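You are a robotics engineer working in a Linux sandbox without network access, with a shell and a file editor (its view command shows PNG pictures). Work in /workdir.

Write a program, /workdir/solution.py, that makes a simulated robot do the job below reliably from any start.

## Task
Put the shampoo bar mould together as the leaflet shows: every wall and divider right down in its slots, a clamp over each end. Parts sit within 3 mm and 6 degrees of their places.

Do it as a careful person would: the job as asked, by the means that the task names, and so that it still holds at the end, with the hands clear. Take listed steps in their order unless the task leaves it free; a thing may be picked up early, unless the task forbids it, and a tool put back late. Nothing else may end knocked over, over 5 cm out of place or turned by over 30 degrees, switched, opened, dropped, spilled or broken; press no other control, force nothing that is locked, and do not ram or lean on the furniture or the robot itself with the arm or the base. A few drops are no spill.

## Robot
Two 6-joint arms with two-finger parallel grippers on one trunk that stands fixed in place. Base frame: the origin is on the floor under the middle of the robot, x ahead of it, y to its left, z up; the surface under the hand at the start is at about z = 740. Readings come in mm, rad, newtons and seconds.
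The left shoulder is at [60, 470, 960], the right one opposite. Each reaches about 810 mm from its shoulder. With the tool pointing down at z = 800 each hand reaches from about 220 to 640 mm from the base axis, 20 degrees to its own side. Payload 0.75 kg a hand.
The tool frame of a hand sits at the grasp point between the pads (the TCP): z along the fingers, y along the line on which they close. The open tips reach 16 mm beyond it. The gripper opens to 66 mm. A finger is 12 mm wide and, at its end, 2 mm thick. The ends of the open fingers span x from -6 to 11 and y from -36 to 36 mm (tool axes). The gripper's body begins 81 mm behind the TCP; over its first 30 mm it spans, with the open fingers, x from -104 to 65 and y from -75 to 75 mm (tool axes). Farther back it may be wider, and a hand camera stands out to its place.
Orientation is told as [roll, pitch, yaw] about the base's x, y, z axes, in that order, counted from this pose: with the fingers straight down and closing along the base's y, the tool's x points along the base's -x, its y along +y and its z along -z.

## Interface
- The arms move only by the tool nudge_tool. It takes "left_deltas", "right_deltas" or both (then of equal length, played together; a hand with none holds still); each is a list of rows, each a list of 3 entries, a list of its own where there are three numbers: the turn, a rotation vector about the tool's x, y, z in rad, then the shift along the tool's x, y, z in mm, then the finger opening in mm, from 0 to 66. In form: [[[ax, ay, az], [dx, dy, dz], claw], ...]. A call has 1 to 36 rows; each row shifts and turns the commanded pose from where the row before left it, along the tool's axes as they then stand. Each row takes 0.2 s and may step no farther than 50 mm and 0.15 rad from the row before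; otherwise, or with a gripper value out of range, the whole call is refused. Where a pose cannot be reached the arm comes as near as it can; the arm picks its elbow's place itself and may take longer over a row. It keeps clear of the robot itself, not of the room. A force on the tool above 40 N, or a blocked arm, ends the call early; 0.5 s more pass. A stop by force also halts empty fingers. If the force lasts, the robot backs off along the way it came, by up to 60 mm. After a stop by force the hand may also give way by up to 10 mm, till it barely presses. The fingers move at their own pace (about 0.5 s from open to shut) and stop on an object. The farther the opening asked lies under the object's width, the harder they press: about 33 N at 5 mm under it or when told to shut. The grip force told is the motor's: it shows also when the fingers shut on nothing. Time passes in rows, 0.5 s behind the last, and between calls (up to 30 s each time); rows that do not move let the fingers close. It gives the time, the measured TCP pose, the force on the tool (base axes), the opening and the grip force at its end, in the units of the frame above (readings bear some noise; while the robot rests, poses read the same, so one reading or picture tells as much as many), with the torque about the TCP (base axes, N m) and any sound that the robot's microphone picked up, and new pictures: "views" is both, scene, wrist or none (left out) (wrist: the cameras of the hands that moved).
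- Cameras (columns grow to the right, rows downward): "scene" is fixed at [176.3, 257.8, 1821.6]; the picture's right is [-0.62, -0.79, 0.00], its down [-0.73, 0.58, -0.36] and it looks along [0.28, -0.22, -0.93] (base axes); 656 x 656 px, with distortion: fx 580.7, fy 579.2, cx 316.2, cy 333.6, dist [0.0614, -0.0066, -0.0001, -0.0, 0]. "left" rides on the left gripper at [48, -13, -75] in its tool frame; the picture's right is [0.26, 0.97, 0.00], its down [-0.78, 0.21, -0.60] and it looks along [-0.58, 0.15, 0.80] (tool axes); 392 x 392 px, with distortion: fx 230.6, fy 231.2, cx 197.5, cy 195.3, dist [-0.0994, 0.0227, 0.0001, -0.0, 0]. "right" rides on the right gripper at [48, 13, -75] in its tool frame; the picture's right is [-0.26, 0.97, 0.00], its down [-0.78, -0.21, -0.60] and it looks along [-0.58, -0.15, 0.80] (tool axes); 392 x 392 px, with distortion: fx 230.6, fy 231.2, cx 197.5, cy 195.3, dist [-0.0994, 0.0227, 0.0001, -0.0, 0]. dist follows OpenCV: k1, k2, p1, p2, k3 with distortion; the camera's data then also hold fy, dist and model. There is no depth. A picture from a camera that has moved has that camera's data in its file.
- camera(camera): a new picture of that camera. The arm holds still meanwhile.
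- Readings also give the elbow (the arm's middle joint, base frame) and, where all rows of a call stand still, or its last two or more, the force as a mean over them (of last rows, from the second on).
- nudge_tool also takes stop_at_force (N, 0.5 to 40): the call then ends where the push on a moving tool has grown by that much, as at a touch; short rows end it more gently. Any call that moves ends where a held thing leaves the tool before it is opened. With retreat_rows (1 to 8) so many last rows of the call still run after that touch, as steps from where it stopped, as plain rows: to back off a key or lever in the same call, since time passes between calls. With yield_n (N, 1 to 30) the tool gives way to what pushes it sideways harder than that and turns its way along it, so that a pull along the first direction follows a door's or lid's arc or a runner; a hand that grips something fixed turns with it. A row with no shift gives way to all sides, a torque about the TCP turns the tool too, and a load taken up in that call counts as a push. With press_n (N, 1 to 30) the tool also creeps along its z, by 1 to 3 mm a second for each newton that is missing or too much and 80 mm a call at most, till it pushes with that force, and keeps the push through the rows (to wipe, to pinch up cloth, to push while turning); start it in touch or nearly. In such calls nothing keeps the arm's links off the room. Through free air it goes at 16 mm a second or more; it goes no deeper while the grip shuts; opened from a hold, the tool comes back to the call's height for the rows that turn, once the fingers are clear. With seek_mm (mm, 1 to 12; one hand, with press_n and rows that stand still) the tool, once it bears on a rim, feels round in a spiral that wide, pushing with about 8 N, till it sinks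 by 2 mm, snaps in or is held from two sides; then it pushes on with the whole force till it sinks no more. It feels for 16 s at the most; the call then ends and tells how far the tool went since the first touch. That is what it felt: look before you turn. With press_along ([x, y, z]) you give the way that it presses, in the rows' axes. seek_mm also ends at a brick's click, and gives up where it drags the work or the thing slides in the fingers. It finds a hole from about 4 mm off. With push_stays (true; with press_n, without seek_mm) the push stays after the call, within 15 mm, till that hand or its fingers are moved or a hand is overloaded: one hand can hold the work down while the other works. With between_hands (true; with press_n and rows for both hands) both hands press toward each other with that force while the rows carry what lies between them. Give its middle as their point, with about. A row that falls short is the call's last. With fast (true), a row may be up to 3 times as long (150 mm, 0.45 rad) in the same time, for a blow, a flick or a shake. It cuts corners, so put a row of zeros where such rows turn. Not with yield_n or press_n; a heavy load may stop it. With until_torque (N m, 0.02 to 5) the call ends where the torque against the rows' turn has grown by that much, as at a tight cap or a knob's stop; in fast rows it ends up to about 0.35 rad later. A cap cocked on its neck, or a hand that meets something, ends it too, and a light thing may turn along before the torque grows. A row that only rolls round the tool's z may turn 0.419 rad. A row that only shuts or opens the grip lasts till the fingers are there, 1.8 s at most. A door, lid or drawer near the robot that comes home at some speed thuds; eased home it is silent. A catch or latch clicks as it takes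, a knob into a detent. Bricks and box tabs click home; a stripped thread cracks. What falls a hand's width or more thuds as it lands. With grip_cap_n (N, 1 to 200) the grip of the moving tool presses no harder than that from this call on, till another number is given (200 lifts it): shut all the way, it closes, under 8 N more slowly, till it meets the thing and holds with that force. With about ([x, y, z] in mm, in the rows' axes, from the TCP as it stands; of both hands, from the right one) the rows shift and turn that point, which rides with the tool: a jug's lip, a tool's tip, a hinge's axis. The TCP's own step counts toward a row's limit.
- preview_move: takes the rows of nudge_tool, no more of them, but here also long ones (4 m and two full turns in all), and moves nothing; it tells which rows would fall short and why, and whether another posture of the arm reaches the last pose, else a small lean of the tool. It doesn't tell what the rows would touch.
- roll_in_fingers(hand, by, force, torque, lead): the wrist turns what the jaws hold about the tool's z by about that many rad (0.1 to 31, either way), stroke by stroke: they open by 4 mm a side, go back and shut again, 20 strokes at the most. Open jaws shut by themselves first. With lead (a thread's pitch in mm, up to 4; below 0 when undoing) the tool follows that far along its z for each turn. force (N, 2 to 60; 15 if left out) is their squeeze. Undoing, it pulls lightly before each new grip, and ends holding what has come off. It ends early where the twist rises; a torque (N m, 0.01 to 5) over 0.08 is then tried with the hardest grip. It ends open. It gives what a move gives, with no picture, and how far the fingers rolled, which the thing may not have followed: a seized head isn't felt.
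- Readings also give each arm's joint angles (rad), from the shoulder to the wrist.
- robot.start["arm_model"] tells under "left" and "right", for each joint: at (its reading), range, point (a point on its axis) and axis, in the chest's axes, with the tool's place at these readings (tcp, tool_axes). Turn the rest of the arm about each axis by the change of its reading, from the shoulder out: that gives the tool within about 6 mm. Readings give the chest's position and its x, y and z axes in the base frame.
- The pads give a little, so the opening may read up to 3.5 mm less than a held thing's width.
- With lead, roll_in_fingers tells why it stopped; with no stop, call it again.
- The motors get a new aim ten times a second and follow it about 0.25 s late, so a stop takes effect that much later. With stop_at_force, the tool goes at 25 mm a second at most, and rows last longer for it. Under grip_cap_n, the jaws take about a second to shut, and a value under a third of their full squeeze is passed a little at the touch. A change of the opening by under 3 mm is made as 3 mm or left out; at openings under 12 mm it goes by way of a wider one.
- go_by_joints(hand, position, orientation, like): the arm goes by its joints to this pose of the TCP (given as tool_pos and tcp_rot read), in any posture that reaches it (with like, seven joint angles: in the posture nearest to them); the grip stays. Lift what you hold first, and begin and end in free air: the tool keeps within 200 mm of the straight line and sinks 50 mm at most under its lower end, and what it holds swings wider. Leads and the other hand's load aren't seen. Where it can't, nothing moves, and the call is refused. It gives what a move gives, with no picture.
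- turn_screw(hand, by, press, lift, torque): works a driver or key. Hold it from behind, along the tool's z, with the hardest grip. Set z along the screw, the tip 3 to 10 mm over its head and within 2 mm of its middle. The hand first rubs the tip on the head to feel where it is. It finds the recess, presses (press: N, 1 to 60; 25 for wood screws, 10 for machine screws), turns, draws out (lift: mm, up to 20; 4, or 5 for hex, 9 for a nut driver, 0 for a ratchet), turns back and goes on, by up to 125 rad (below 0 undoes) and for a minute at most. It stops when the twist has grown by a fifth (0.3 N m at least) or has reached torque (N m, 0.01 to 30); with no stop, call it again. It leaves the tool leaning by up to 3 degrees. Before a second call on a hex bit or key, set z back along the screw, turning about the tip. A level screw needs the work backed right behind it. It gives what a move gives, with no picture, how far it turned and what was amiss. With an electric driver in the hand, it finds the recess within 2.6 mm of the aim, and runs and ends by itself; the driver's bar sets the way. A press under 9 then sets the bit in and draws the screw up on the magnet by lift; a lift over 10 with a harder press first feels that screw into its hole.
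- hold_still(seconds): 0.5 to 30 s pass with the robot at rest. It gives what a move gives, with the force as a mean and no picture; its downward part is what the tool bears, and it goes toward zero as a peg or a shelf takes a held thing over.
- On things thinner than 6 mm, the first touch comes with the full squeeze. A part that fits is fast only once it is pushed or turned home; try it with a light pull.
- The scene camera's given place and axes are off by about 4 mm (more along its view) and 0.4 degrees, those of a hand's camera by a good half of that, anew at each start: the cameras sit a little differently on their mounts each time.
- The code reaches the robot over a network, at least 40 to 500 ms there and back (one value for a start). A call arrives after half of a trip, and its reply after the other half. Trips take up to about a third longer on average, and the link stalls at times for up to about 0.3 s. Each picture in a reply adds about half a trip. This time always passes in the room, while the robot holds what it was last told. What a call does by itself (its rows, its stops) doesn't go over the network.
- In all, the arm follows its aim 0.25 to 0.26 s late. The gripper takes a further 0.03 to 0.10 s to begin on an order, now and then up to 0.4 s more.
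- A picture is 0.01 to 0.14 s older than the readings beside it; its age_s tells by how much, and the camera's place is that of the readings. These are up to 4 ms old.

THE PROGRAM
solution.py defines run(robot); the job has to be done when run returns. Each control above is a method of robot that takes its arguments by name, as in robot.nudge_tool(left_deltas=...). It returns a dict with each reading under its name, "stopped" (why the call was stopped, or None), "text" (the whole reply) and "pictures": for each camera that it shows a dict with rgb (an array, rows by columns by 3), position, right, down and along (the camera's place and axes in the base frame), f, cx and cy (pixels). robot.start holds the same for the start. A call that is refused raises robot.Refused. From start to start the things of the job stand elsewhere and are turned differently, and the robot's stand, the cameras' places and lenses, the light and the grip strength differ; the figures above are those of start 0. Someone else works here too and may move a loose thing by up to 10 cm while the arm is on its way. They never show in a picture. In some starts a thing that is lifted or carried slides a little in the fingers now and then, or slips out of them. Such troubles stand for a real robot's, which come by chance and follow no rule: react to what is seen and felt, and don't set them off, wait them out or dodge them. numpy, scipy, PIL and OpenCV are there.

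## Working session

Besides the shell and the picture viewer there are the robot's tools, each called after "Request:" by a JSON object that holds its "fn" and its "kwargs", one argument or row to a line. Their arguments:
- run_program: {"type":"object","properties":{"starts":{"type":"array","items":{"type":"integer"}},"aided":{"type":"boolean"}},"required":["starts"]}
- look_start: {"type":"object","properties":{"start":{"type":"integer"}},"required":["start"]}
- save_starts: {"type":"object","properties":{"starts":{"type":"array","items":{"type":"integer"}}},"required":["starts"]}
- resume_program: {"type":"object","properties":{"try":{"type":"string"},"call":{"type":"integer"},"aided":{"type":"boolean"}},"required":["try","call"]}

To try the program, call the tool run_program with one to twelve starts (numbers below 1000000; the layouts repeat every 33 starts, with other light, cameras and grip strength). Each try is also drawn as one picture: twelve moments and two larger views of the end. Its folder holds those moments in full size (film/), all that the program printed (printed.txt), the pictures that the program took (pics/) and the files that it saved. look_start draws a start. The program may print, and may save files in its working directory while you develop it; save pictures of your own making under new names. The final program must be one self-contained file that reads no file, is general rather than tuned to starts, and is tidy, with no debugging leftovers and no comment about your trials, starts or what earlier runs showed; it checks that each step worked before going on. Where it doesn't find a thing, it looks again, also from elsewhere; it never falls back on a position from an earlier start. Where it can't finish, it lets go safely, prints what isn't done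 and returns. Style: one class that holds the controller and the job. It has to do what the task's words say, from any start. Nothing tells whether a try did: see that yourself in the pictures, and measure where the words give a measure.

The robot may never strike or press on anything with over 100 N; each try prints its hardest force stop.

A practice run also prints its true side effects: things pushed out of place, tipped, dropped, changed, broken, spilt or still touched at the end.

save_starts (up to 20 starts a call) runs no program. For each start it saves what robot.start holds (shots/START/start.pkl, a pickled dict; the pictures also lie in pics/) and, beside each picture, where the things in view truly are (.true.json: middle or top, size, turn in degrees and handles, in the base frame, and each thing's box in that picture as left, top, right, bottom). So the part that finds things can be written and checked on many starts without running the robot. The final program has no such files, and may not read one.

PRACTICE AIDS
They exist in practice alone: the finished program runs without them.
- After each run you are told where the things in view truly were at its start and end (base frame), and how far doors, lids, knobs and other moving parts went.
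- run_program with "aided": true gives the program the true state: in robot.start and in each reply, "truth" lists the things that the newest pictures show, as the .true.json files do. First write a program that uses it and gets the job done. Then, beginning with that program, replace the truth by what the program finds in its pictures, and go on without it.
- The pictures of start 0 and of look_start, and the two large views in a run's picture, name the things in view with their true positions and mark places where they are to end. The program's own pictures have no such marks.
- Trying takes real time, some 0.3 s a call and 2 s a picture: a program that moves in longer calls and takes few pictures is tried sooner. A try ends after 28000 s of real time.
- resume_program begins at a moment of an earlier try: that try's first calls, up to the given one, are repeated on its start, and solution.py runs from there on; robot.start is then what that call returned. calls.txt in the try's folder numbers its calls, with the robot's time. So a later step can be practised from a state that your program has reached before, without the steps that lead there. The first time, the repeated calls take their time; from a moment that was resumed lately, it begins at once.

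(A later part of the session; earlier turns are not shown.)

```bash
cd /workdir && cat src/e_motion.py && cat src/z_dev.py && cat sm.py sub.py modes/stuck.py
```

```text
# ---------------------------------------------------------------- the controller and the job

class MouldBuilder:
    """Steers both arms and puts the mould together."""

    def __init__(self, robot):
        self.robot = robot
        self.reading = robot.start
        self.arms = {hand: self.new_arm(hand) for hand in HANDS}
        self.base = loose(BASE, name='base', hand=None)
        self.boards = {hand: loose(PARTS_BOARD, name='parts board', hand=hand, drawn=np.zeros(3)) for hand in HANDS}
        self.parts = [loose(CLAMP.shape, name=CLAMP.name, hand=hand, kind=CLAMP, seat=None) for hand in HANDS]
        for hand in HANDS:
            for kind, x, y in HOLDERS[hand]:
                home = flat(x, y, 9 + kind.height / 2)
                self.parts.append(body(kind.shape, home, self.boards[hand], name=kind.name, hand=hand, kind=kind,
                                       home=home, holder=home, seat=None))

    def new_arm(self, hand):
        self.reading = {**self.reading, **self.robot.camera(camera=hand)}
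        read, picture = self.read_pose(hand), self.reading['pictures'][hand]
        tool = body(gripper(66), read)
        camera = body(None, true_mount(picture, inv(read) @ camera_pose(picture), hand), tool)
        return NS(tool=tool, camera=camera, held=None, plan=None, claw=66.0, command=read, command_known=False,
                  lag=np.r_[np.zeros(6), JOINT_PLAY], lag_doubt=np.diag(np.r_[np.full(6, 8e-3), 0.2 * JOINT_PLAY] ** 2),
                  shift=np.zeros(3), turn=np.eye(3), sightings=[])

    # ------------------------------------------------------------ moving

    def read_pose(self, hand):
        R = Rotation.from_euler('xyz', self.reading[hand + '_tcp_rot']).as_matrix() @ FINGERS_DOWN
        return frame(self.reading[hand + '_tool_pos'], R)

    def pose(self, hand):
        """Where the tool truly is: its reading, put right by what the pictures have shown."""
        arm, T = self.arms[hand], self.read_pose(hand)
        return frame(T[:3, 3] + arm.shift, arm.turn @ T[:3, :3])

    def joints(self, hand, T):
        """The joint readings at which the tool is truly at T."""
        arm = self.arms[hand]
        return inverse(hand, frame(T[:3, 3] - arm.shift, arm.turn.T @ T[:3, :3]))

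    def send(self, hand, commands):
        """Plays commanded poses, and tells whether all of them were played."""
        arm, rows = self.arms[hand], []
        for T in commands:
            start, d = arm.command, untwist(inv(arm.command) @ T)
            count = int(max(np.linalg.norm(d[:3]) / 45, np.linalg.norm(d[3:]) / 0.14)) + 1
            for k in range(1, count + 1):
                goal = start @ twist(d * k / count)
                step = untwist(inv(arm.command) @ goal)
                rows.append([step[3:].tolist(), step[:3].tolist(), min(66.0, float(arm.claw))])
                arm.command = goal
        done = True
        while rows and done:
            self.reading, rows = self.robot.nudge_tool(**{hand + '_deltas': rows[:36]}), rows[36:]
            done = not self.reading['stopped'] and 'out of reach' not in self.reading['text']
        if not done:
            arm.command, arm.command_known = self.read_pose(hand), False
        arm.tool.local = self.pose(hand)
        return done

    def follow(self, hand, path, free=True):
        """Leads the joints through a path of readings. Each is commanded ahead by its sag and by its play."""
        arm = self.arms[hand]
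        start = reached = inverse(hand, self.read_pose(hand))
        aim, way, run, commands = inverse(hand, arm.command), np.zeros(6), np.zeros(6), []
        for q in path:
            moves = (np.abs(q - reached) > 7e-4) | ((q - reached) * way > 0)
            run = np.where(moves & ((q - reached) * way <= 0), 0, run) + moves * np.abs(q - reached)
            way = np.where(moves, np.sign(q - reached), way)
            sag = arm.lag[:6] + usual_sag(q)
            taut = np.where(moves, reached + sag + 0.8 * way * arm.lag[6:], aim)
            if ((taut - aim) * way).max() > 8e-3 and np.abs(q - reached).max() < 0.04:
                commands.append(np.where((taut - aim) * way > 0, taut, aim))
            reached, aim = np.where(moves, q, reached), np.where(moves, q + sag + way * arm.lag[6:], aim)
            commands.append(aim)
        done = self.send(hand, [forward(hand, np.clip(c, *COMMAND_RANGE)) for c in commands])
        if done and free:
            self.learn_lag(hand, start, way * (run > 3e-3))
        return done

    def learn_lag(self, hand, start, way):
        """One Kalman step on the sag and the play of the joints that have just slid in free air."""
        arm, q = self.arms[hand], inverse(hand, self.read_pose(hand))
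        lag, moved = inverse(hand, arm.command) - q - usual_sag(q), way != 0
        arm.lag_doubt += np.diag(np.repeat([1, 0.01], 6)) * (3e-4 + 0.006 * np.linalg.norm(q - start)) ** 2
        scatter = np.linalg.pinv(joint_rates(hand, q) / np.repeat([0.35, 2.3e-3], 3)[:, None])
        noise = (scatter @ scatter.T + 7e-4 ** 2 * np.eye(6))[np.ix_(moved, moved)]
        H = np.hstack([np.eye(6), np.diag(way)])[moved]
        gain = arm.lag_doubt @ H.T @ np.linalg.inv(H @ arm.lag_doubt @ H.T + noise)
        arm.lag += gain @ np.clip(lag[moved] - H @ arm.lag, -0.025, 0.025)
        arm.lag_doubt -= gain @ H @ arm.lag_doubt
        arm.lag[6:] = np.clip(arm.lag[6:], 0.4 * JOINT_PLAY, 2 * JOINT_PLAY)

    def line(self, hand, start, goals, step):
        """The joints along straight lines through true poses, about step mm apart."""
        path = []
        for goal in goals:
            d = untwist(inv(start) @ goal)
            count = int(max(np.linalg.norm(d[:3]), 200 * np.linalg.norm(d[3:])) / step) + 1
            path += [self.joints(hand, self.within_reach(hand, blend(start, goal, k / count))) for k in range(1, count + 1)]
            start = goal
        return path

    def glide(self, hand, *goals, step=8.0, free=True):
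        return self.follow(hand, self.line(hand, self.pose(hand), goals, step), free)

    def slide(self, hand, *shifts, step=3.0):
        """Shifts the command without turning it, which the arm follows best."""
        commands = [self.arms[hand].command]
        for shift in shifts:
            count = int(np.linalg.norm(shift) / step) + 1
            commands += [shifted(commands[-1], np.asarray(shift) * k / count) for k in range(1, count + 1)]
        return self.send(hand, commands[1:])

    def creep(self, hand, way):
        """Goes along a way in short steps until the tool meets something, and eases off there."""
        heading = way / np.linalg.norm(way)
        self.slide(hand, 4 * heading, step=2)
        before = np.array(self.reading[hand + '_contact_force'])
        for _ in range(round(way @ heading / 2) - 2):
            if not self.slide(hand, 2 * heading, step=1.2) or (before - self.reading[hand + '_contact_force']) @ heading > 7:
                self.slide(hand, -5 * heading)
                break

    def settle(self, hand, goal, heading=(0, 0, -1), points=((0, 0, 0),), within=0.6, tries=4):
        """Brings the given points of the tool over their goals, with the play taken up for a move along heading."""
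        q = self.joints(hand, goal)
        run_up = 6e-3 * np.sign(self.joints(hand, shifted(goal, heading)) - q)
        for k in range(tries):
            self.follow(hand, self.line(hand, self.pose(hand), [goal], 8)[:-1] + [q - run_up, q - run_up / 2, q])
            miss = apply(self.pose(hand), points) - apply(goal, points)
            if np.linalg.norm(miss * [1, 1, 0.4], axis=1).max() < within * (1 + 0.2 * k):
                break

    def within_reach(self, hand, T, room=0.0):
        """The pose drawn toward the shoulder as far as the arm needs."""
        toward = (shoulder(hand) - wrist_of(T)) * [1, 1, 0]
        for _ in range(150):
            q = self.joints(hand, T)
            if q[1] + room < JOINT_RANGE[1, 1] and q[2] - room > JOINT_RANGE[0, 2]:
                break
            T = shifted(T, toward / np.linalg.norm(toward))
        return T

    def travel(self, hand, goal):
        """Goes up, across above everything, and down to a pose."""
        arm = self.arms[hand]
        if arm.sightings:
            T, shift, turn = min(reversed(arm.sightings), key=lambda s: pose_distance(s[0], goal))
            swing = rot((0, 0, bearing(hand, goal) - bearing(hand, T)))
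            arm.shift, arm.turn = swing @ shift, swing @ turn @ swing.T
        start = self.pose(hand)
        up, over = [self.within_reach(hand, shifted(T, (0, 0, max(0, TRAVEL_Z - T[2, 3])))) for T in (start, goal)]
        turn = wrap(np.arctan2(*over[1::-1, 1]) - np.arctan2(*up[1::-1, 1]))
        ways = [self.swing(hand, up, over, angle) for angle in (turn, turn - 2 * np.pi * np.sign(turn))]
        ways = [way for way in ways if min(map(joint_room, way)) > -0.02 and np.abs(np.diff(way, axis=0)).max() < 0.5]
        ends = self.joints(hand, up), self.joints(hand, over)
        across = ways[0] if ways else list(np.linspace(*ends, int(np.abs(ends[1] - ends[0]).max() / 0.08) + 2))
        done = self.follow(hand, self.line(hand, start, [up], 20) + across)
        if done and not arm.command_known:
            self.go_by_joints(hand, across[-1])
        require(done and self.glide(hand, goal, step=15), f'the {hand} arm was stopped on its way')

    def swing(self, hand, start, goal, angle):
        """The joints for a straight move of the wrist while the hand turns by an angle about the vertical."""
        rest = rotvec(start[:3, :3].T @ rot((0, 0, -angle)) @ goal[:3, :3])
        span = max(np.linalg.norm(wrist_of(goal) - wrist_of(start)) / 28, abs(angle) / 0.11, np.linalg.norm(rest) / 0.08)
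        path = []
        for share in (1 - np.cos(np.linspace(0, np.pi, int(1.3 * span) + 2))) / 2:
            R = rot((0, 0, share * angle)) @ start[:3, :3] @ rot(share * rest)
            wrist = wrist_of(start) * (1 - share) + wrist_of(goal) * share
            path.append(self.joints(hand, frame(wrist + HAND * R[:, 2], R)))
        return path

    def go_by_joints(self, hand, q):
        """Moves by an absolute command, after which the commanded pose is known."""
        arm, T = self.arms[hand], forward(hand, q)
        angles = Rotation.from_matrix(T[:3, :3] @ FINGERS_DOWN).as_euler('xyz')
        try:
            self.reading = self.robot.go_by_joints(hand=hand, position=T[:3, 3].tolist(), orientation=angles.tolist(),
                                                   like=np.insert(q, 2, 0).tolist())
        except self.robot.Refused:
            return
        arm.command_known = not self.reading['stopped']
        arm.command = T if arm.command_known else self.read_pose(hand)
        arm.tool.local = self.pose(hand)

    def set_claw(self, hand, opening):
        arm = self.arms[hand]
        arm.claw = opening
        self.send(hand, [arm.command] * 2)
        return self.reading[hand + '_width']

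    def lift(self, hand, height, step=8.0):
        goal = shifted(self.pose(hand), (0, 0, height))
        self.glide(hand, goal, step=step, free=False)
        shortfall = (goal - self.pose(hand))[2, 3]
        if shortfall > 10:
            self.slide(hand, (0, 0, shortfall), step=step)

    def park(self, hand):
        """Takes a hand out of the way of the other one and of the scene camera."""
        arm = self.arms[hand]
        x, y, z = (130, 170, 970) if arm.held is None else (270, 300, 960)
        goal = flat(x, y * SIDE[hand], z) @ flat(0, 0, 0, -SIDE[hand] * (1.3 if arm.held is None else 0.7)) @ frame(r=FINGERS_DOWN)
        if pose_distance(goal, self.pose(hand)) > 40:
            self.travel(hand, goal)


# ======== dev only
import time, pickle, traceback, builtins
LOG = [None]
def print(*a, **k): builtins.print(*a, file=LOG[0], flush=True, **k)
np.set_printoptions(precision=1, suppress=True, linewidth=200)
def F(v, n=1): return '[' + ' '.join('%.*f' % (n, x) for x in np.ravel(v)) + ']'
NAMES = {id(SIDE_WALL): 'side', id(END_WALL): 'end', id(LONG_DIVIDER): 'long', id(SHORT_DIVIDER): 'short', id(CLAMP): 'clamp'}
def name_of(b):
    return NAMES[id(b.kind)] if hasattr(b, 'kind') else 'base' if b.shape is BASE else 'board' if b.shape is PARTS_BOARD else 'tool'
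def draw(view, bodies, text='', sc=1.5):
    im = cv2.resize(view.picture['rgb'][..., ::-1], None, fx=sc, fy=sc, interpolation=cv2.INTER_CUBIC)
    e = visible_edges(view, bodies)
    if len(e.X) > 2:
        o, s = match_edges(view, e, 3)
        for u, h in zip((e.uv + .5) * sc - .5, ((np.abs(o) < 1.3) & (s > .15)).any(1)):
            im[int(round(u[1])), int(round(u[0]))] = (0, 255, 0) if h else (0, 0, 255)
    cv2.putText(im, text, (4, 14), 0, 0.45, (0, 255, 255), 1)
    return im

TRUE_NAMES = dict(side='mould side', end='mould end', long='long divider', short='short divider', clamp='mould clamp')
import io
def shared():
    d = dict(BASE=BASE, PARTS_BOARD=PARTS_BOARD)
    for n in ('SIDE_WALL', 'END_WALL', 'LONG_DIVIDER', 'SHORT_DIVIDER', 'CLAMP'):
        d[n] = globals()[n]; d[n + '.shape'] = globals()[n].shape
    return d
def dumps(x):
    ids = {id(v): n for n, v in shared().items()}
    f = io.BytesIO(); p = pickle.Pickler(f); p.persistent_id = lambda o: ids.get(id(o))
    p.dump(x); return f.getvalue()
def loads(b):
    p = pickle.Unpickler(io.BytesIO(b)); p.persistent_load = lambda n: shared()[n]
    return p.load()

class Dev(MouldBuilder):
    shot = 0
    taken = {}
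    truths = []
    def send(self, hand, commands):
        ok = super().send(hand, commands)
        if not ok: print('  !! stop', hand, F(self.pose(hand)[:3, 3], 0), 't', self.reading['time_s'], str(self.reading['stopped']).split('(the read')[0][-50:], [l[-75:] for l in self.reading['text'].split('\n') if 'reach' in l])
        if 'thud' in self.reading['text']: print('  !! thud', self.reading['time_s'])
        return ok
    def picture(self, name):
        view = super().picture(name)
        self.taken[name] = view.picture
        self.truths = self.truths + list(self.reading.get('truth') or [])
        return view
    def true_miss(self, focus):
        """estimated minus true place of the focus, relative to what it is measured against, in the focus's axes"""
        def find(b, names):
            c = [t for t in self.truths if t['name'] == names]
            return min(c, key=lambda t: np.linalg.norm(np.array(t['centre']) - world(b)[:3, 3]), default=None)
        if not hasattr(focus, 'kind'):
            t = find(focus, 'mould base' if focus is self.base else 'parts board')
            return '' if t is None else 'abs ' + F(world(focus)[:2, 3] - t['centre'][:2]) + ' yaw %.0f true %.0f' % (np.degrees(yaw_of(world(focus))), t['yaw'])
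        t = find(focus, TRUE_NAMES[name_of(focus)])
        if t is None: return ''
        d = world(focus)[:3, 3] - t['centre']
        if any(focus.parent is x for x in self.tools()) or focus.parent is self.base:
            tb = find(self.base, 'mould base')
            if tb is not None:
                return 'rel ' + F(world(focus)[:3, :3].T @ (d - (world(self.base)[:3, 3] + (0, 0, 12) - tb['centre'])))
        return 'abs ' + F(d) + ' dyaw %.0f tilt %.0f' % (np.degrees(wrap(yaw_of(world(focus)) - np.radians(t['yaw']), np.pi)), t.get('tilt', 0))
    def snapshot(self, *args):
        self.shot += 1
        return dumps(({n: v for n, v in self.__dict__.items() if n not in ('robot', 'taken', 'reading', 'truths')}, *args))
    def save(self, state, taken):
        if type(self.robot).__name__ != 'Fake':
            pickle.dump((state, {n: v for n, v in self.reading.items() if n != 'pictures'}, {n: {**p, 'rgb': cv2.imencode('.png', p['rgb'])[1]} for n, p in taken.items()}, self.truths), open('look_%03d.pkl' % self.shot, 'wb'))
    def look(self, hands, *things, **k):
        t = time.process_time()
        before = {h: self.pose(h) for h in hands}
        state = self.snapshot(hands, things)
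        self.taken, self.truths, self.views = {}, [], []
        for b in self.bodies(): b.seen = b.hits = 0
        result = super().look(hands, *things, **k)
        self.save(state, self.taken)
        print('    L%d%s %s %.2f %s' % (self.shot, '' if result else ' FAIL', name_of(things[0]), result, self.true_miss(things[0])), '#',
              ' '.join('%s%s %d/%d' % ('*' * (b is things[0]), name_of(b), b.hits, b.seen) for b in self.bodies() if b.seen), '%.1fs' % (time.process_time() - t),
              *['%s jump %s %s q %s' % (h, F((self.pose(h) - before[h])[:3, 3]), F(np.degrees(rotvec(self.pose(h)[:3, :3] @ before[h][:3, :3].T))), F(inverse(h, self.read_pose(h)), 2)) for h in hands])
        return result
    def candidates(self, view, thing):
        name = [n for n, p in self.taken.items() if p is view.picture] or ['scene']
        self.save(self.snapshot(name, [thing]), {name[0]: view.picture})
        found = super().candidates(view, thing)
        before = thing.local
        if found: thing.local = found[0][1]
        print('    C%d %s %s %s %s' % (self.shot, name[0], name_of(thing), F([f[0] for f in found[:1] + [g for g in found if pose_distance(g[1], found[0][1]) > 25][:1]], 2), self.true_miss(thing)))
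        thing.local = before
        return found
    def clamp_candidates(self, views, clamp, target):
        t = time.process_time()
        state = self.snapshot([world(v.camera) for v in views], clamp, target, [v.mask.astype(np.uint8) for v in views])
        self.save(state, {k: v.picture for k, v in enumerate(views)})
        found = super().clamp_candidates(views, clamp, target)
        before = clamp.local
        if found: clamp.local = found[0][1]
        print('    K%d at %s %s %s up %s %.0fs' % (self.shot, F(target[:2], 0), F([f[0] for f in found[:1] + [g for g in found if pose_distance(g[1], found[0][1]) > 25 and pose_distance(g[1] @ flat(0, 0, 0, np.pi), found[0][1]) > 25][:1]], 2), self.true_miss(clamp), F(clamp.local[2, :3], 2), time.process_time() - t))
        clamp.local = before
        return found
    def centre(self, hand, clamp, plan):
        n = self.shot
        super().centre(hand, clamp, plan)
        self.note('centre%d' % (self.shot - n), hand, clamp, plan)
    def note(self, tag, hand, part, plan):
        d = self.misses(part, plan.seat)[::-int(plan.near_end)] * [plan.near_end, 1, 1]
        print('  %-8s near %s far %s F %s' % (tag, F(d[0]), F(d[1]), F(self.reading[hand + '_contact_force'], 0)), '# slip', F(untwist(plan.grip @ part.local) * [1, 1, 1, 57, 57, 57]))
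    def enter(self, hand, part, plan, dither):
        n = self.shot
        ok = super().enter(hand, part, plan, dither)
        self.note('%s%d %s' % ('in' if ok else '!! NOT IN', self.shot - n - 1, name_of(part)), hand, part, plan)
        return ok
    def lower(self, hand, part, plan):
        t = self.reading['time_s']
        ok = super().lower(hand, part, plan)
        self.note('%sdown %.0fs' % ('' if ok else '!! NOT ', self.reading['time_s'] - t), hand, part, plan)
        return ok
    def sits_well(self, part, seat):
        ok = super().sits_well(part, seat)
        if self.shot != getattr(self, 'sat', 0): print('  sits' if ok else '  !! sits not', F(self.misses(part, seat)))
        self.sat = self.shot
        return ok
    def pick(self, hand, part, seats):
        print('== pick', hand, name_of(part), F(world(part)[:3, 3], 0), 't', self.reading['time_s'])
        super().pick(hand, part, seats)
        plan = self.arms[hand].plan
        print('  plan cost %.2f tilt %.0f lean %.0f tips %s w %.1f # q %s' % (plan.cost, np.degrees(plan.tilt), np.degrees(np.arcsin(plan.grip[2, 0])), F(apply(plan.grip, (0, 0, 16)), 0), self.reading[hand + '_width'], F(self.joints(hand, world(self.base) @ plan.seat @ plan.grip), 2)))
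    def pull(self, hand, thing, grip, width, route):
        print('== pull', hand, name_of(thing), F(world(thing)[:2, 3]), '%.0f' % np.degrees(yaw_of(world(thing))), '->', F(route[-1][:2, 3]), '%.0f' % np.degrees(yaw_of(route[-1])), 'room', F([self.room_round(thing, T) for T in route], 0))
        super().pull(hand, thing, grip, width, route)
        print('   now', F(world(thing)[:2, 3]), '%.0f' % np.degrees(yaw_of(world(thing))))
    def press(self, hand, part, seat):
        print('  !! press', hand, name_of(part), F(self.misses(part, seat)))
        super().press(hand, part, seat)
    def stand_up(self, hand, clamp):
        print('== stand up', hand)
        super().stand_up(hand, clamp)
    def persist(self, step, *a):
        def logged(*a):
            try:
                return step(*a)
            except Exception as e:
                print('  !! SETBACK', str(e), 't', self.reading['time_s'], 'L', self.shot, *['%s w %.1f z %.0f' % (h[0], self.reading[h + '_width'], self.pose(h)[2, 3]) for h in HANDS])
                if not isinstance(e, RuntimeError): print(traceback.format_exc())
                raise
        return super().persist(logged, *a)

def run(robot):
    LOG[0] = open('log.txt', 'w')
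    m = Dev(robot)
    m.build()
    print('== end t', m.reading['time_s'], 'fitted', sum(map(m.fitted, m.parts)))
import sys,glob,re
# sm.py run start [-v | -q]: view of a log (-q: only trouble and steps; -v: all)
for f in sorted(glob.glob('runs/%03d_start%s/log.txt'%(int(sys.argv[1]),sys.argv[2].replace('all','*')))):
    print('#####',f)
    for l in open(f):
        l=l.rstrip()
        if '-v' not in sys.argv: l=l.split(' #')[0]
        if '-q' in sys.argv and not re.search(r'!!|FAIL|== end|Not done|== stand|== pull \w+ board|Error',l): continue
        print(l[:400 if '-v' in sys.argv else 170])
def sub(f,*pairs):
    f='/workdir/src/'+f+'.py'
    s=open(f).read()
    for a,b in zip(pairs[::2],pairs[1::2]):
        assert a in s,(f,a)
        s=s.replace(a,b)
    open(f,'w').write(s)
def cut(f,a,b,new):
    f='/workdir/src/'+f+'.py'
    s=open(f).read(); i=s.index(a); j=s.index(b,i+1) if b else len(s)
    open(f,'w').write(s[:i]+new+s[j:])

def run(robot):
    LOG[0] = open('log.txt', 'w')
    robot.start.update(robot.nudge_tool(right_deltas=[[[0, 0, 0], [0, 0, -15], 30.0]] * 4 + [[[0, 0, 0], [0, 0, 0], 66.0]] * 3))
    m = Dev(robot)
    print(F(m.arms['right'].camera.local[:3, 3]), F(m.arms['left'].camera.local[:3, 3]))
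    m.base.local, m.base.found = flat(347, 2, 740, np.radians(-46)), True
    sides = [p for p in m.parts if p.kind is SIDE_WALL]
    end = [p for p in m.parts if p.kind is END_WALL][1]
    for p, step in zip(sides + [end], STEPS):
        p.parent, p.local, p.home, p.seat = m.base, step[2][0], step[2][0], step[2][0]
    end.home = None
    seat = end.seat
    end.local = seat @ frame((-3, 0, 5.5), (0, 0.065, 0))
    m.arms['right'].claw = 66.0
    m.park('right')
    plan = m.plan('right', end, [seat])
    m.post_watcher('left', end, plan)
    m.confirm('left', m.base)
    lift = m.lift
    def state(tag):
        r = robot.camera(camera='left')
        print(tag, 'tips', F(apply(inv(world(m.base) @ seat) @ m.pose('right'), [(3, -34, 16), (3, 34, 16)])), 'F', F(m.reading['right_contact_force'], 0),
              [(t['name'][6:], t['centre'], t['tilt']) for t in r['truth'] if t['name'] in ('mould side', 'mould end') and t['centre'][0] < 450])
    Dev.lift = lambda self, *a, **k: (state('pressed'), lift(*a, **k), state('lifted'))
    m.travel('right', shifted(world(end) @ plan.grip, (0, 0, 70)))
    m.confirm('right', m.base)
    try: m.check_seat('right', end, seat)
    except RuntimeError as e: print(e)
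```

```bash
cd /workdir && cat src/f_find.py
```

```text
    # ------------------------------------------------------------ looking

    def picture(self, name):
        """A new view from a camera, with the robot masked out."""
        self.reading = {**self.reading, **self.robot.camera(camera=name)}
        picture = self.reading['pictures'][name]
        if name in HANDS:
            arm, opening = self.arms[name], self.reading[name + '_width']
            arm.tool.local, arm.tool.shape = self.pose(name), gripper(opening)
            return make_view(picture, arm.camera, name, opening)
        view = make_view(picture, body(None, camera_pose(picture)))
        for *middle, radius in np.vstack([arm_balls(hand, self.pose(hand)) for hand in HANDS]):
            cv2.circle(view.mask, pixels(view, middle).round().astype(int).tolist(), int(radius / pixel_size(view, middle)), 1, -1)
        return view

    def things(self):
        return [self.base, *self.boards.values(), *self.parts]

    def bodies(self):
        """The things whose places are known."""
        return [b for b in self.things() if root(b).found]

    def tools(self):
        return [arm.tool for arm in self.arms.values()]

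    def group(self, thing):
        return [thing] + [p for p in self.parts if p.parent is thing]

    def clarity(self, thing, caution=5):
        """The share of a thing's edges that the last fit has found; it is less if only few were in view."""
        group = self.group(thing)
        return sum(b.hits for b in group) / (sum(b.seen for b in group) + caution)

    def freedom(self, b):
        """The twists by which a body may be off its supposed pose."""
        if b.parent is None and b.shape is CLAMP.shape:
            # A clamp on its side cannot roll, though its shadow may suggest it.
            return np.diag([1, 1, 1, 0.15 if lies(b) else 1, 1, 1]) @ level_freedom(b, b.doubt, 0.012 * b.doubt, 0.5)
        if b.parent is None:
            return level_freedom(b, b.doubt, 0.012 * b.doubt)
        if b.parent is self.base:
            sunk = b.doubt * (b.home is None)
            return footed_freedom(b.kind, (0.6, 0.3 + 0.2 * sunk, sunk, 0.015, 0.008 * sunk, 0.003))
        if b.parent.shape is PARTS_BOARD:
            return footed_freedom(b.kind, (1.5, 0.7, 0, 0.3 / b.kind.thick, 0, 0.006))
        return np.diag([2 * b.doubt, 1.0, 2 * b.doubt, 0.008, 0.025 * b.doubt, 0.008])

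    def tool_doubt(self, hand):
        """How far a tool may be off its supposed pose, by how near to it earlier pictures were taken."""
        arm = self.arms[hand]
        ways = [pose_distance(T, arm.tool.local) for T, _, _ in arm.sightings] or [1e3]
        return min(7, 0.8 + 0.02 * min(ways) + min(2.5, 0.03 * ways[-1]))

    def look(self, hands, *things):
        """Fits these hands and all that is near the things to new pictures; tells how clearly the things were seen, if at all."""
        views, middle = [self.picture(hand) for hand in hands], world(things[0])[:3, 3]
        near = [b for b in self.bodies() if any(np.linalg.norm(world(c)[:3, 3] - middle) < 260 for c in self.group(b))]
        for part in near:
            if part.home is not None and part is not things[0]:
                part.local = blend(part.home, part.local, 0.5)
        movers = [self.arms[hand].tool for hand in hands] + near
        doubts = [self.tool_doubt(hand) for hand in hands]
        freedoms = [np.diag(np.repeat([doubt, 0.005 * doubt if self.arms[hand].sightings else 0.06], 3))
                    for hand, doubt in zip(hands, doubts)] + [self.freedom(b) for b in near]
        doubt, before = max(doubts + [1.5 * thing.doubt for thing in things]), [b.local for b in movers]
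        clarity, poses = 0.0, before
        for stretch, alone in itertools.product((1, 3), (False, True)):
            free = [(b, S * stretch ** any(rides_on(t, b) for t in (*things, *self.tools()))) for b, S in zip(movers, freedoms)]
            if alone:
                refit(views, near + self.tools(), things[0], stretch * self.freedom(things[0]))
                reaches = (4, 3)
            else:
                for b, T in zip(movers, before):
                    b.local = T
                reaches = (40, 16, 6, 3) if doubt * stretch > 3 else (20, 8, 4, 3) if doubt > 2 else (8, 4, 3)
            fit(views, near + self.tools(), free, reaches)
            if min(map(self.clarity, things)) > clarity + 0.04:
                clarity, poses = min(map(self.clarity, things)), [b.local for b in movers]
            if clarity > 0.75:
                break
        seen = clarity > (0.68 if things[0].parent is None and things[0].shape is CLAMP.shape else 0.55)
        for b, T in zip(movers, poses):
            b.local = T
        if not seen or apply(world(things[0]), things[0].shape.points)[:, 2].min() < TABLE_Z - 20:
            for b, T in zip(movers, before):
                b.local = T
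            return 0.0
        for thing in things:
            thing.doubt = root(thing).doubt = 0.7
        for hand in hands:
            arm, read = self.arms[hand], self.read_pose(hand)
            arm.shift, arm.turn = arm.tool.local[:3, 3] - read[:3, 3], arm.tool.local[:3, :3] @ read[:3, :3].T
            arm.sightings.append((arm.tool.local, arm.shift, arm.turn))
        return clarity

    def confirm(self, hand, thing):
        """Looks at a thing, which has to be sought anew if it is not where it should be."""
        if not self.look([hand], thing):
            if thing.shape is CLAMP.shape:
                mislay(thing)
            root(thing).found = False
            raise RuntimeError(f'the {thing.name} is not where it was')

    def view_pose(self, hand, target, distance):
        """A pose from which a hand looks down on the target, past its fingertips."""
        T = flat(0, 0, 0, bearing(hand, frame(target))) @ hold((0, 0, 0), 0.05)
        T = shifted(T, target - apply(T @ self.arms[hand].camera.local, distance * np.array([0, -0.35, 0.94])))
        return self.within_reach(hand, shifted(T, (0, 0, max(0, TRAVEL_Z - 20 - T[2, 3]))))

    def watch_pose(self, hand, target, others):
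        """A pose from which this hand sees the target past its fingertips, clear of the other hand's poses."""
        camera, options = self.arms[hand].camera.local, []
        theirs = np.vstack([apply(T, HAND_BALLS[:, :3]) for T in others])
        radii = HAND_BALLS[:, 3:] + np.tile(HAND_BALLS[:, 3], len(others))
        for lean, distance in itertools.product((0.3, 0.45, 0.6, 0.75, 0.9), range(190, 380, 10)):
            T = flat(0, 0, 0, bearing(hand, frame(target))) @ hold((0, 0, 0), lean)
            T = shifted(T, target - apply(T @ camera, distance * np.array([0.05 * SIDE[hand], -0.38, 0.92])))
            room = (np.linalg.norm(apply(T, HAND_BALLS[:, :3])[:, None] - theirs, axis=2) - radii).min()
            faults = max(0, 25 - room) + max(0, 862 - T[2, 3]) + 200 * max(0, 0.08 - joint_room(self.joints(hand, T)))
            options.append((distance + 20 * faults + 80 * lean, T))
        return min(options, key=lambda o: o[0])[1]

    # ------------------------------------------------------------ finding

    def zone(self, thing):
        """The part of the bench (x0, x1, y0, y1) on which a thing's middle is sought."""
        if thing is self.base:
            return 260, 720, -220, 260
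        if thing.shape is PARTS_BOARD:
            return 400, 720, *sorted(SIDE[thing.hand] * np.array([60, 580]))
        x, y, _ = world(thing)[:3, 3] if thing.local[2, 3] else apply(world(self.boards[thing.hand]), (0, -140, 0))
        return x - 180, x + 180, y - 180, y + 180

    def candidates(self, view, thing):
        """The poses in which a view may show the base or a board, with their merits, the best first."""
        yaws = WORK_YAW + np.arange(-1.57, 1.57, 0.09) if thing is self.base else np.arange(-2.2, -0.93, 0.07)
        group, places, found = self.group(thing), raster(self.zone(thing), 9, TABLE_Z), []
        places = places[in_sight(unmasked(view), places)]
        if len(places):
            scores, poses = search(view, group, [flat(0, 0, 0, yaw) for yaw in yaws], places, 9)
            for k in distinct(scores, places, 25, 4):
                thing.local = shifted(poses[k], places[k])
                fit([view], group, [(thing, level_freedom(thing, 8, 0.06, 0.6))], (round(16 / pixel_size(view, places[k])), 4, 3))
                found.append((self.clarity(thing, 20), on_table(thing.local)))
        return sorted(found, key=lambda f: -f[0])

    def knob_places(self, views, target, hidden):
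        """Likely places for a clamp's knob near a target, with their odds. A hidden one is on the table or hangs in the mould."""
        x, y, _ = target
        zone = x - 150, x + 150, y - 150, y + 150
        if hidden:
            knobs = apply(world(self.base), np.vstack([raster((-130, 130, -55, 55), 4, z) for z in (62, 70, 78)]))
            knobs = np.vstack([knobs, raster(zone, 4, TABLE_Z + 10)])
            knobs = knobs[np.linalg.norm(knobs - target, axis=1) < 130]
            return knobs, np.ones(len(knobs))
        knobs = np.vstack([raster(zone, 4, TABLE_Z + z) for z in range(7, 115, 8)])
        odds = np.prod([knob_likeness(view, knobs) for view in views], 0)
        for other in self.bodies():
            odds *= other.shape is not CLAMP.shape or np.linalg.norm(knobs - apply(world(other), KNOB), axis=1) > 25
        best = np.argsort(-odds)[:min(3000, (odds > 0.2).sum())]
        return knobs[best], odds[best]

    def clamp_candidates(self, views, clamp, target):
        """The poses in which two views may show a clamp near the target, with their merits, the best first."""
        near = [b for b in self.bodies() if np.linalg.norm(world(b)[:3, 3] - target) < 300]
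        lines, found = [strange_lines(view, near + self.tools()) for view in views], []
        for roll, pitch in CLAMP_RESTS:
            knobs, odds = self.knob_places(views, target, roll > 3)
            if any(merit > 0.78 for merit, _ in found) or not len(knobs):
                continue
            poses = [frame(r=Rotation.from_euler('xyz', (roll, pitch, yaw)).as_matrix()) @ frame(-KNOB)
                     for yaw in np.arange(0, 2 * np.pi if pitch or 1 < roll < 2 else np.pi, 0.08)]
            scores = np.array([sum(clamp_likeness(*pair, T, knobs) for pair in zip(views, lines)) for T in poses])
            for k in distinct(scores.max(0) * odds ** 0.5, knobs, 15, 4):
                clamp.local = shifted(poses[scores[:, k].argmax()], knobs[k])
                # A bar looks much the same from either side, so what seems to be on its back is also tried on its feet.
                for _ in range(1 + (roll > 3)):
                    for reaches in ((10, 5), (5, 3)):
                        fit(views, near + [clamp], [(clamp, np.diag([4, 4, 4, 0.04, 0.06, 0.06]))], reaches, 12)
                    found.append((self.clarity(clamp, 30), clamp.local))
                    clamp.local = clamp.local @ turned(BAR, (np.pi, 0, 0))
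        return sorted(found, key=lambda f: -f[0])

    def close_look(self, thing, target):
        """Goes to look for a thing at a target, from two sides if it is a clamp, and gives its candidates."""
        hand = min((hand for hand in HANDS if self.arms[hand].held is None), key=lambda hand: np.linalg.norm(shoulder(hand) - target))
        marks = [b for b in (self.base, *self.boards.values()) if b.found]
        self.park(OTHER[hand])
        self.arms[hand].claw = 66.0
        if thing.shape is not CLAMP.shape:
            self.travel(hand, self.view_pose(hand, target, 330))
            return self.candidates(self.picture(hand), thing)
        middle, views = self.view_pose(hand, target, 235), []
        for aside in (-35, 35):
            self.travel(hand, self.within_reach(hand, middle @ frame((0, aside, 0))))
            self.look([hand], min(marks, key=lambda b: np.linalg.norm(world(b)[:3, 3] - target)))
            views.append(self.picture(hand))
            views[-1].camera = body(None, world(views[-1].camera))
        if hand != thing.hand:
            self.park(hand)
        return self.clamp_candidates(views, thing, target)

    def seek(self, thing, scene):
        """Finds a loose thing: in the scene's picture if that shows it well, else from close by, likely places first."""
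        before, places, visited = thing.local, raster(self.zone(thing), 3, TABLE_Z + 40), []
        middle, found = places.mean(0), [] if thing.shape is CLAMP.shape else self.candidates(scene, thing)
        targets = [T[:3, 3] for _, T in found[:3]]
        if thing.shape is CLAMP.shape:
            odds = knob_likeness(scene, places) * np.exp(-0.5 * (np.linalg.norm(places - middle, axis=1) / 110) ** 2)
            targets = list(places[distinct(odds, places, 60, 2)])
        targets += sorted(middle + raster((-100, 101, -100, 101), 100, 0), key=lambda place: np.linalg.norm(place - middle))
        while not found or found[0][0] < 0.73:
            thing.local = before
            targets = [np.maximum(place, (DECK_X + 60, -np.inf, 0)) for place in targets]
            targets = [place for place in targets if all(np.linalg.norm(place - seen) > 45 for seen in visited)]
            require(targets, f'the {thing.name} is not to be found')
            visited.append(targets[0])
            found = self.close_look(thing, targets[0])
        thing.local, thing.found, thing.doubt = found[0][1], True, 5.0

    def seek_plate(self, part):
        """Finds a wall or a divider that has left the fingers, if it has dropped into its holder or into its slots."""
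        hand, last = part.hand, part.local
        self.park(OTHER[hand])
        self.arms[hand].claw = 66.0
        places = (self.boards[hand], part.holder), (self.base, part.seat)
        for carrier, T in sorted(places, key=lambda p: pose_distance(world(p[0]) @ p[1], last)):
            self.travel(hand, self.view_pose(hand, (world(carrier) @ T)[:3, 3], 220))
            part.parent, part.local, part.home, part.doubt = carrier, T, None, 5.0
            if self.look([hand], part) > 0.62 and (part.local - T)[2, 3] > -6:
                part.home = T if carrier is not self.base or self.sits_well(part, T) else None
                return
            part.parent, part.local = None, last
        raise RuntimeError(f'the {part.name} has fallen where it cannot be taken')

    def survey(self):
        """Finds what is needed and has no known place."""
        lost = [b for b in self.things() if b.parent is None and not b.found]
        lost = [b for b in lost if b.shape is not PARTS_BOARD or len(self.group(b)) > 1 or b.drawn.any()]
        if lost:
            for hand in HANDS:
                self.park(hand)
            scene = self.picture('scene')
            for thing in lost:
                if hasattr(thing, 'holder'):
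                    self.seek_plate(thing)
                else:
                    self.seek(thing, scene)
```

```bash
cd /workdir && ls runs | tail -40 && cat t38.py && diff <(sed -n '/def lower/,/def centre/p' sol_036.py) <(sed -n '/def lower/,/def centre/p' src/g_job.py)
```

```text
033_start155
034_start146
034_start152
034_start156
034_start160
034_start166
034_start174
034_start175
034_start183
035_start156
035_start157
035_start158
035_start159
035_start161
035_start162
035_start163
035_start164
035_start165
035_start183
036_start200
036_start201
036_start202
036_start203
036_start204
036_start205
036_start206
036_start207
036_start208
036_start209
036_start210
036_start211
037_start209
038_start209
039_start209
040_start209
041_start209
042_start209
043_start209
044_start209
045_start209
import glob,re,pickle,os,collections
from core import *
import builtins; print=builtins.print
def load(d,n):
    state,reading,pics,truth=pickle.load(open('%s/look_%03d.pkl'%(d,n),'rb'))
    return loads(state)[0],reading,truth
def spread(st):
    est=sorted(apply(p.local,(0,0,31))[1] for p in st['parts'] if p.kind is SIDE_WALL and p.parent is st['base'])
    return est[1]-est[0]-112 if len(est)==2 else np.nan
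A=collections.defaultdict(list); S=collections.defaultdict(list); N=collections.Counter(); T=collections.defaultdict(list)
for f in sorted(glob.glob('runs/0[23]*_start*/log.txt')):
    run=int(f[5:8]); d=f[:-8]
    if run<27 or run>37: continue
    L=open(f).read().split('\n'); n=0; kind=None
    for i,l in enumerate(L):
        m=re.match(r'    [LCK](\d+)',l)
        if m: n=int(m.group(1))
        m=re.search(r'(in|IN)(\d+) (\w+) +near \[(.*?)\] far \[(.*?)\] F \[(.*?)\]',l)
        if m:
            kind=m.group(3); N[kind,m.group(1)+m.group(2)]+=1
            if m.group(2)=='1': A[kind].append([float(x) for x in (m.group(4)+' '+m.group(5)).split()])
            elif kind!='clamp': print(d[5:],l.split('#')[0].strip()[:90])
        if l.startswith('  sits [') and kind in('end','short','long') and os.path.exists('%s/look_%03d.pkl'%(d,n+1)):
            st,_,_=load(d,n+1); S[kind].append(spread(st)); _,_,truth=load(d,n)
            T[kind].append(max([t['tilt'] for t in truth if t['name']=='mould side' and t['centre'][0]<470]+[0]))
print(N)
for k,v in A.items():
    v=np.array(v); print(k,len(v),'along pct',np.percentile(v[:,0],[2,10,50,90,98]).round(1),'across sd',v[:,[1,4]].std(0).round(2),'far z',np.percentile(v[:,5],[2,50,98]).round(1))
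for k,v in S.items(): print(k,'spread after release',np.nanpercentile(v,[2,50,90,98,100]).round(1),'true tilt',np.bincount(np.minimum(T[k],6)))
12c12,15
<             wiggle = next(wiggles, None) if before - height < 0.4 * (before - goal) else (0, 0)
---
>             if before - height > 0.4 * (before - goal):
>                 wiggle = (0, 0)
>             else:
>                 wiggle = next(wiggles, None) if height > floor + 0.15 * part.kind.depth else None
```

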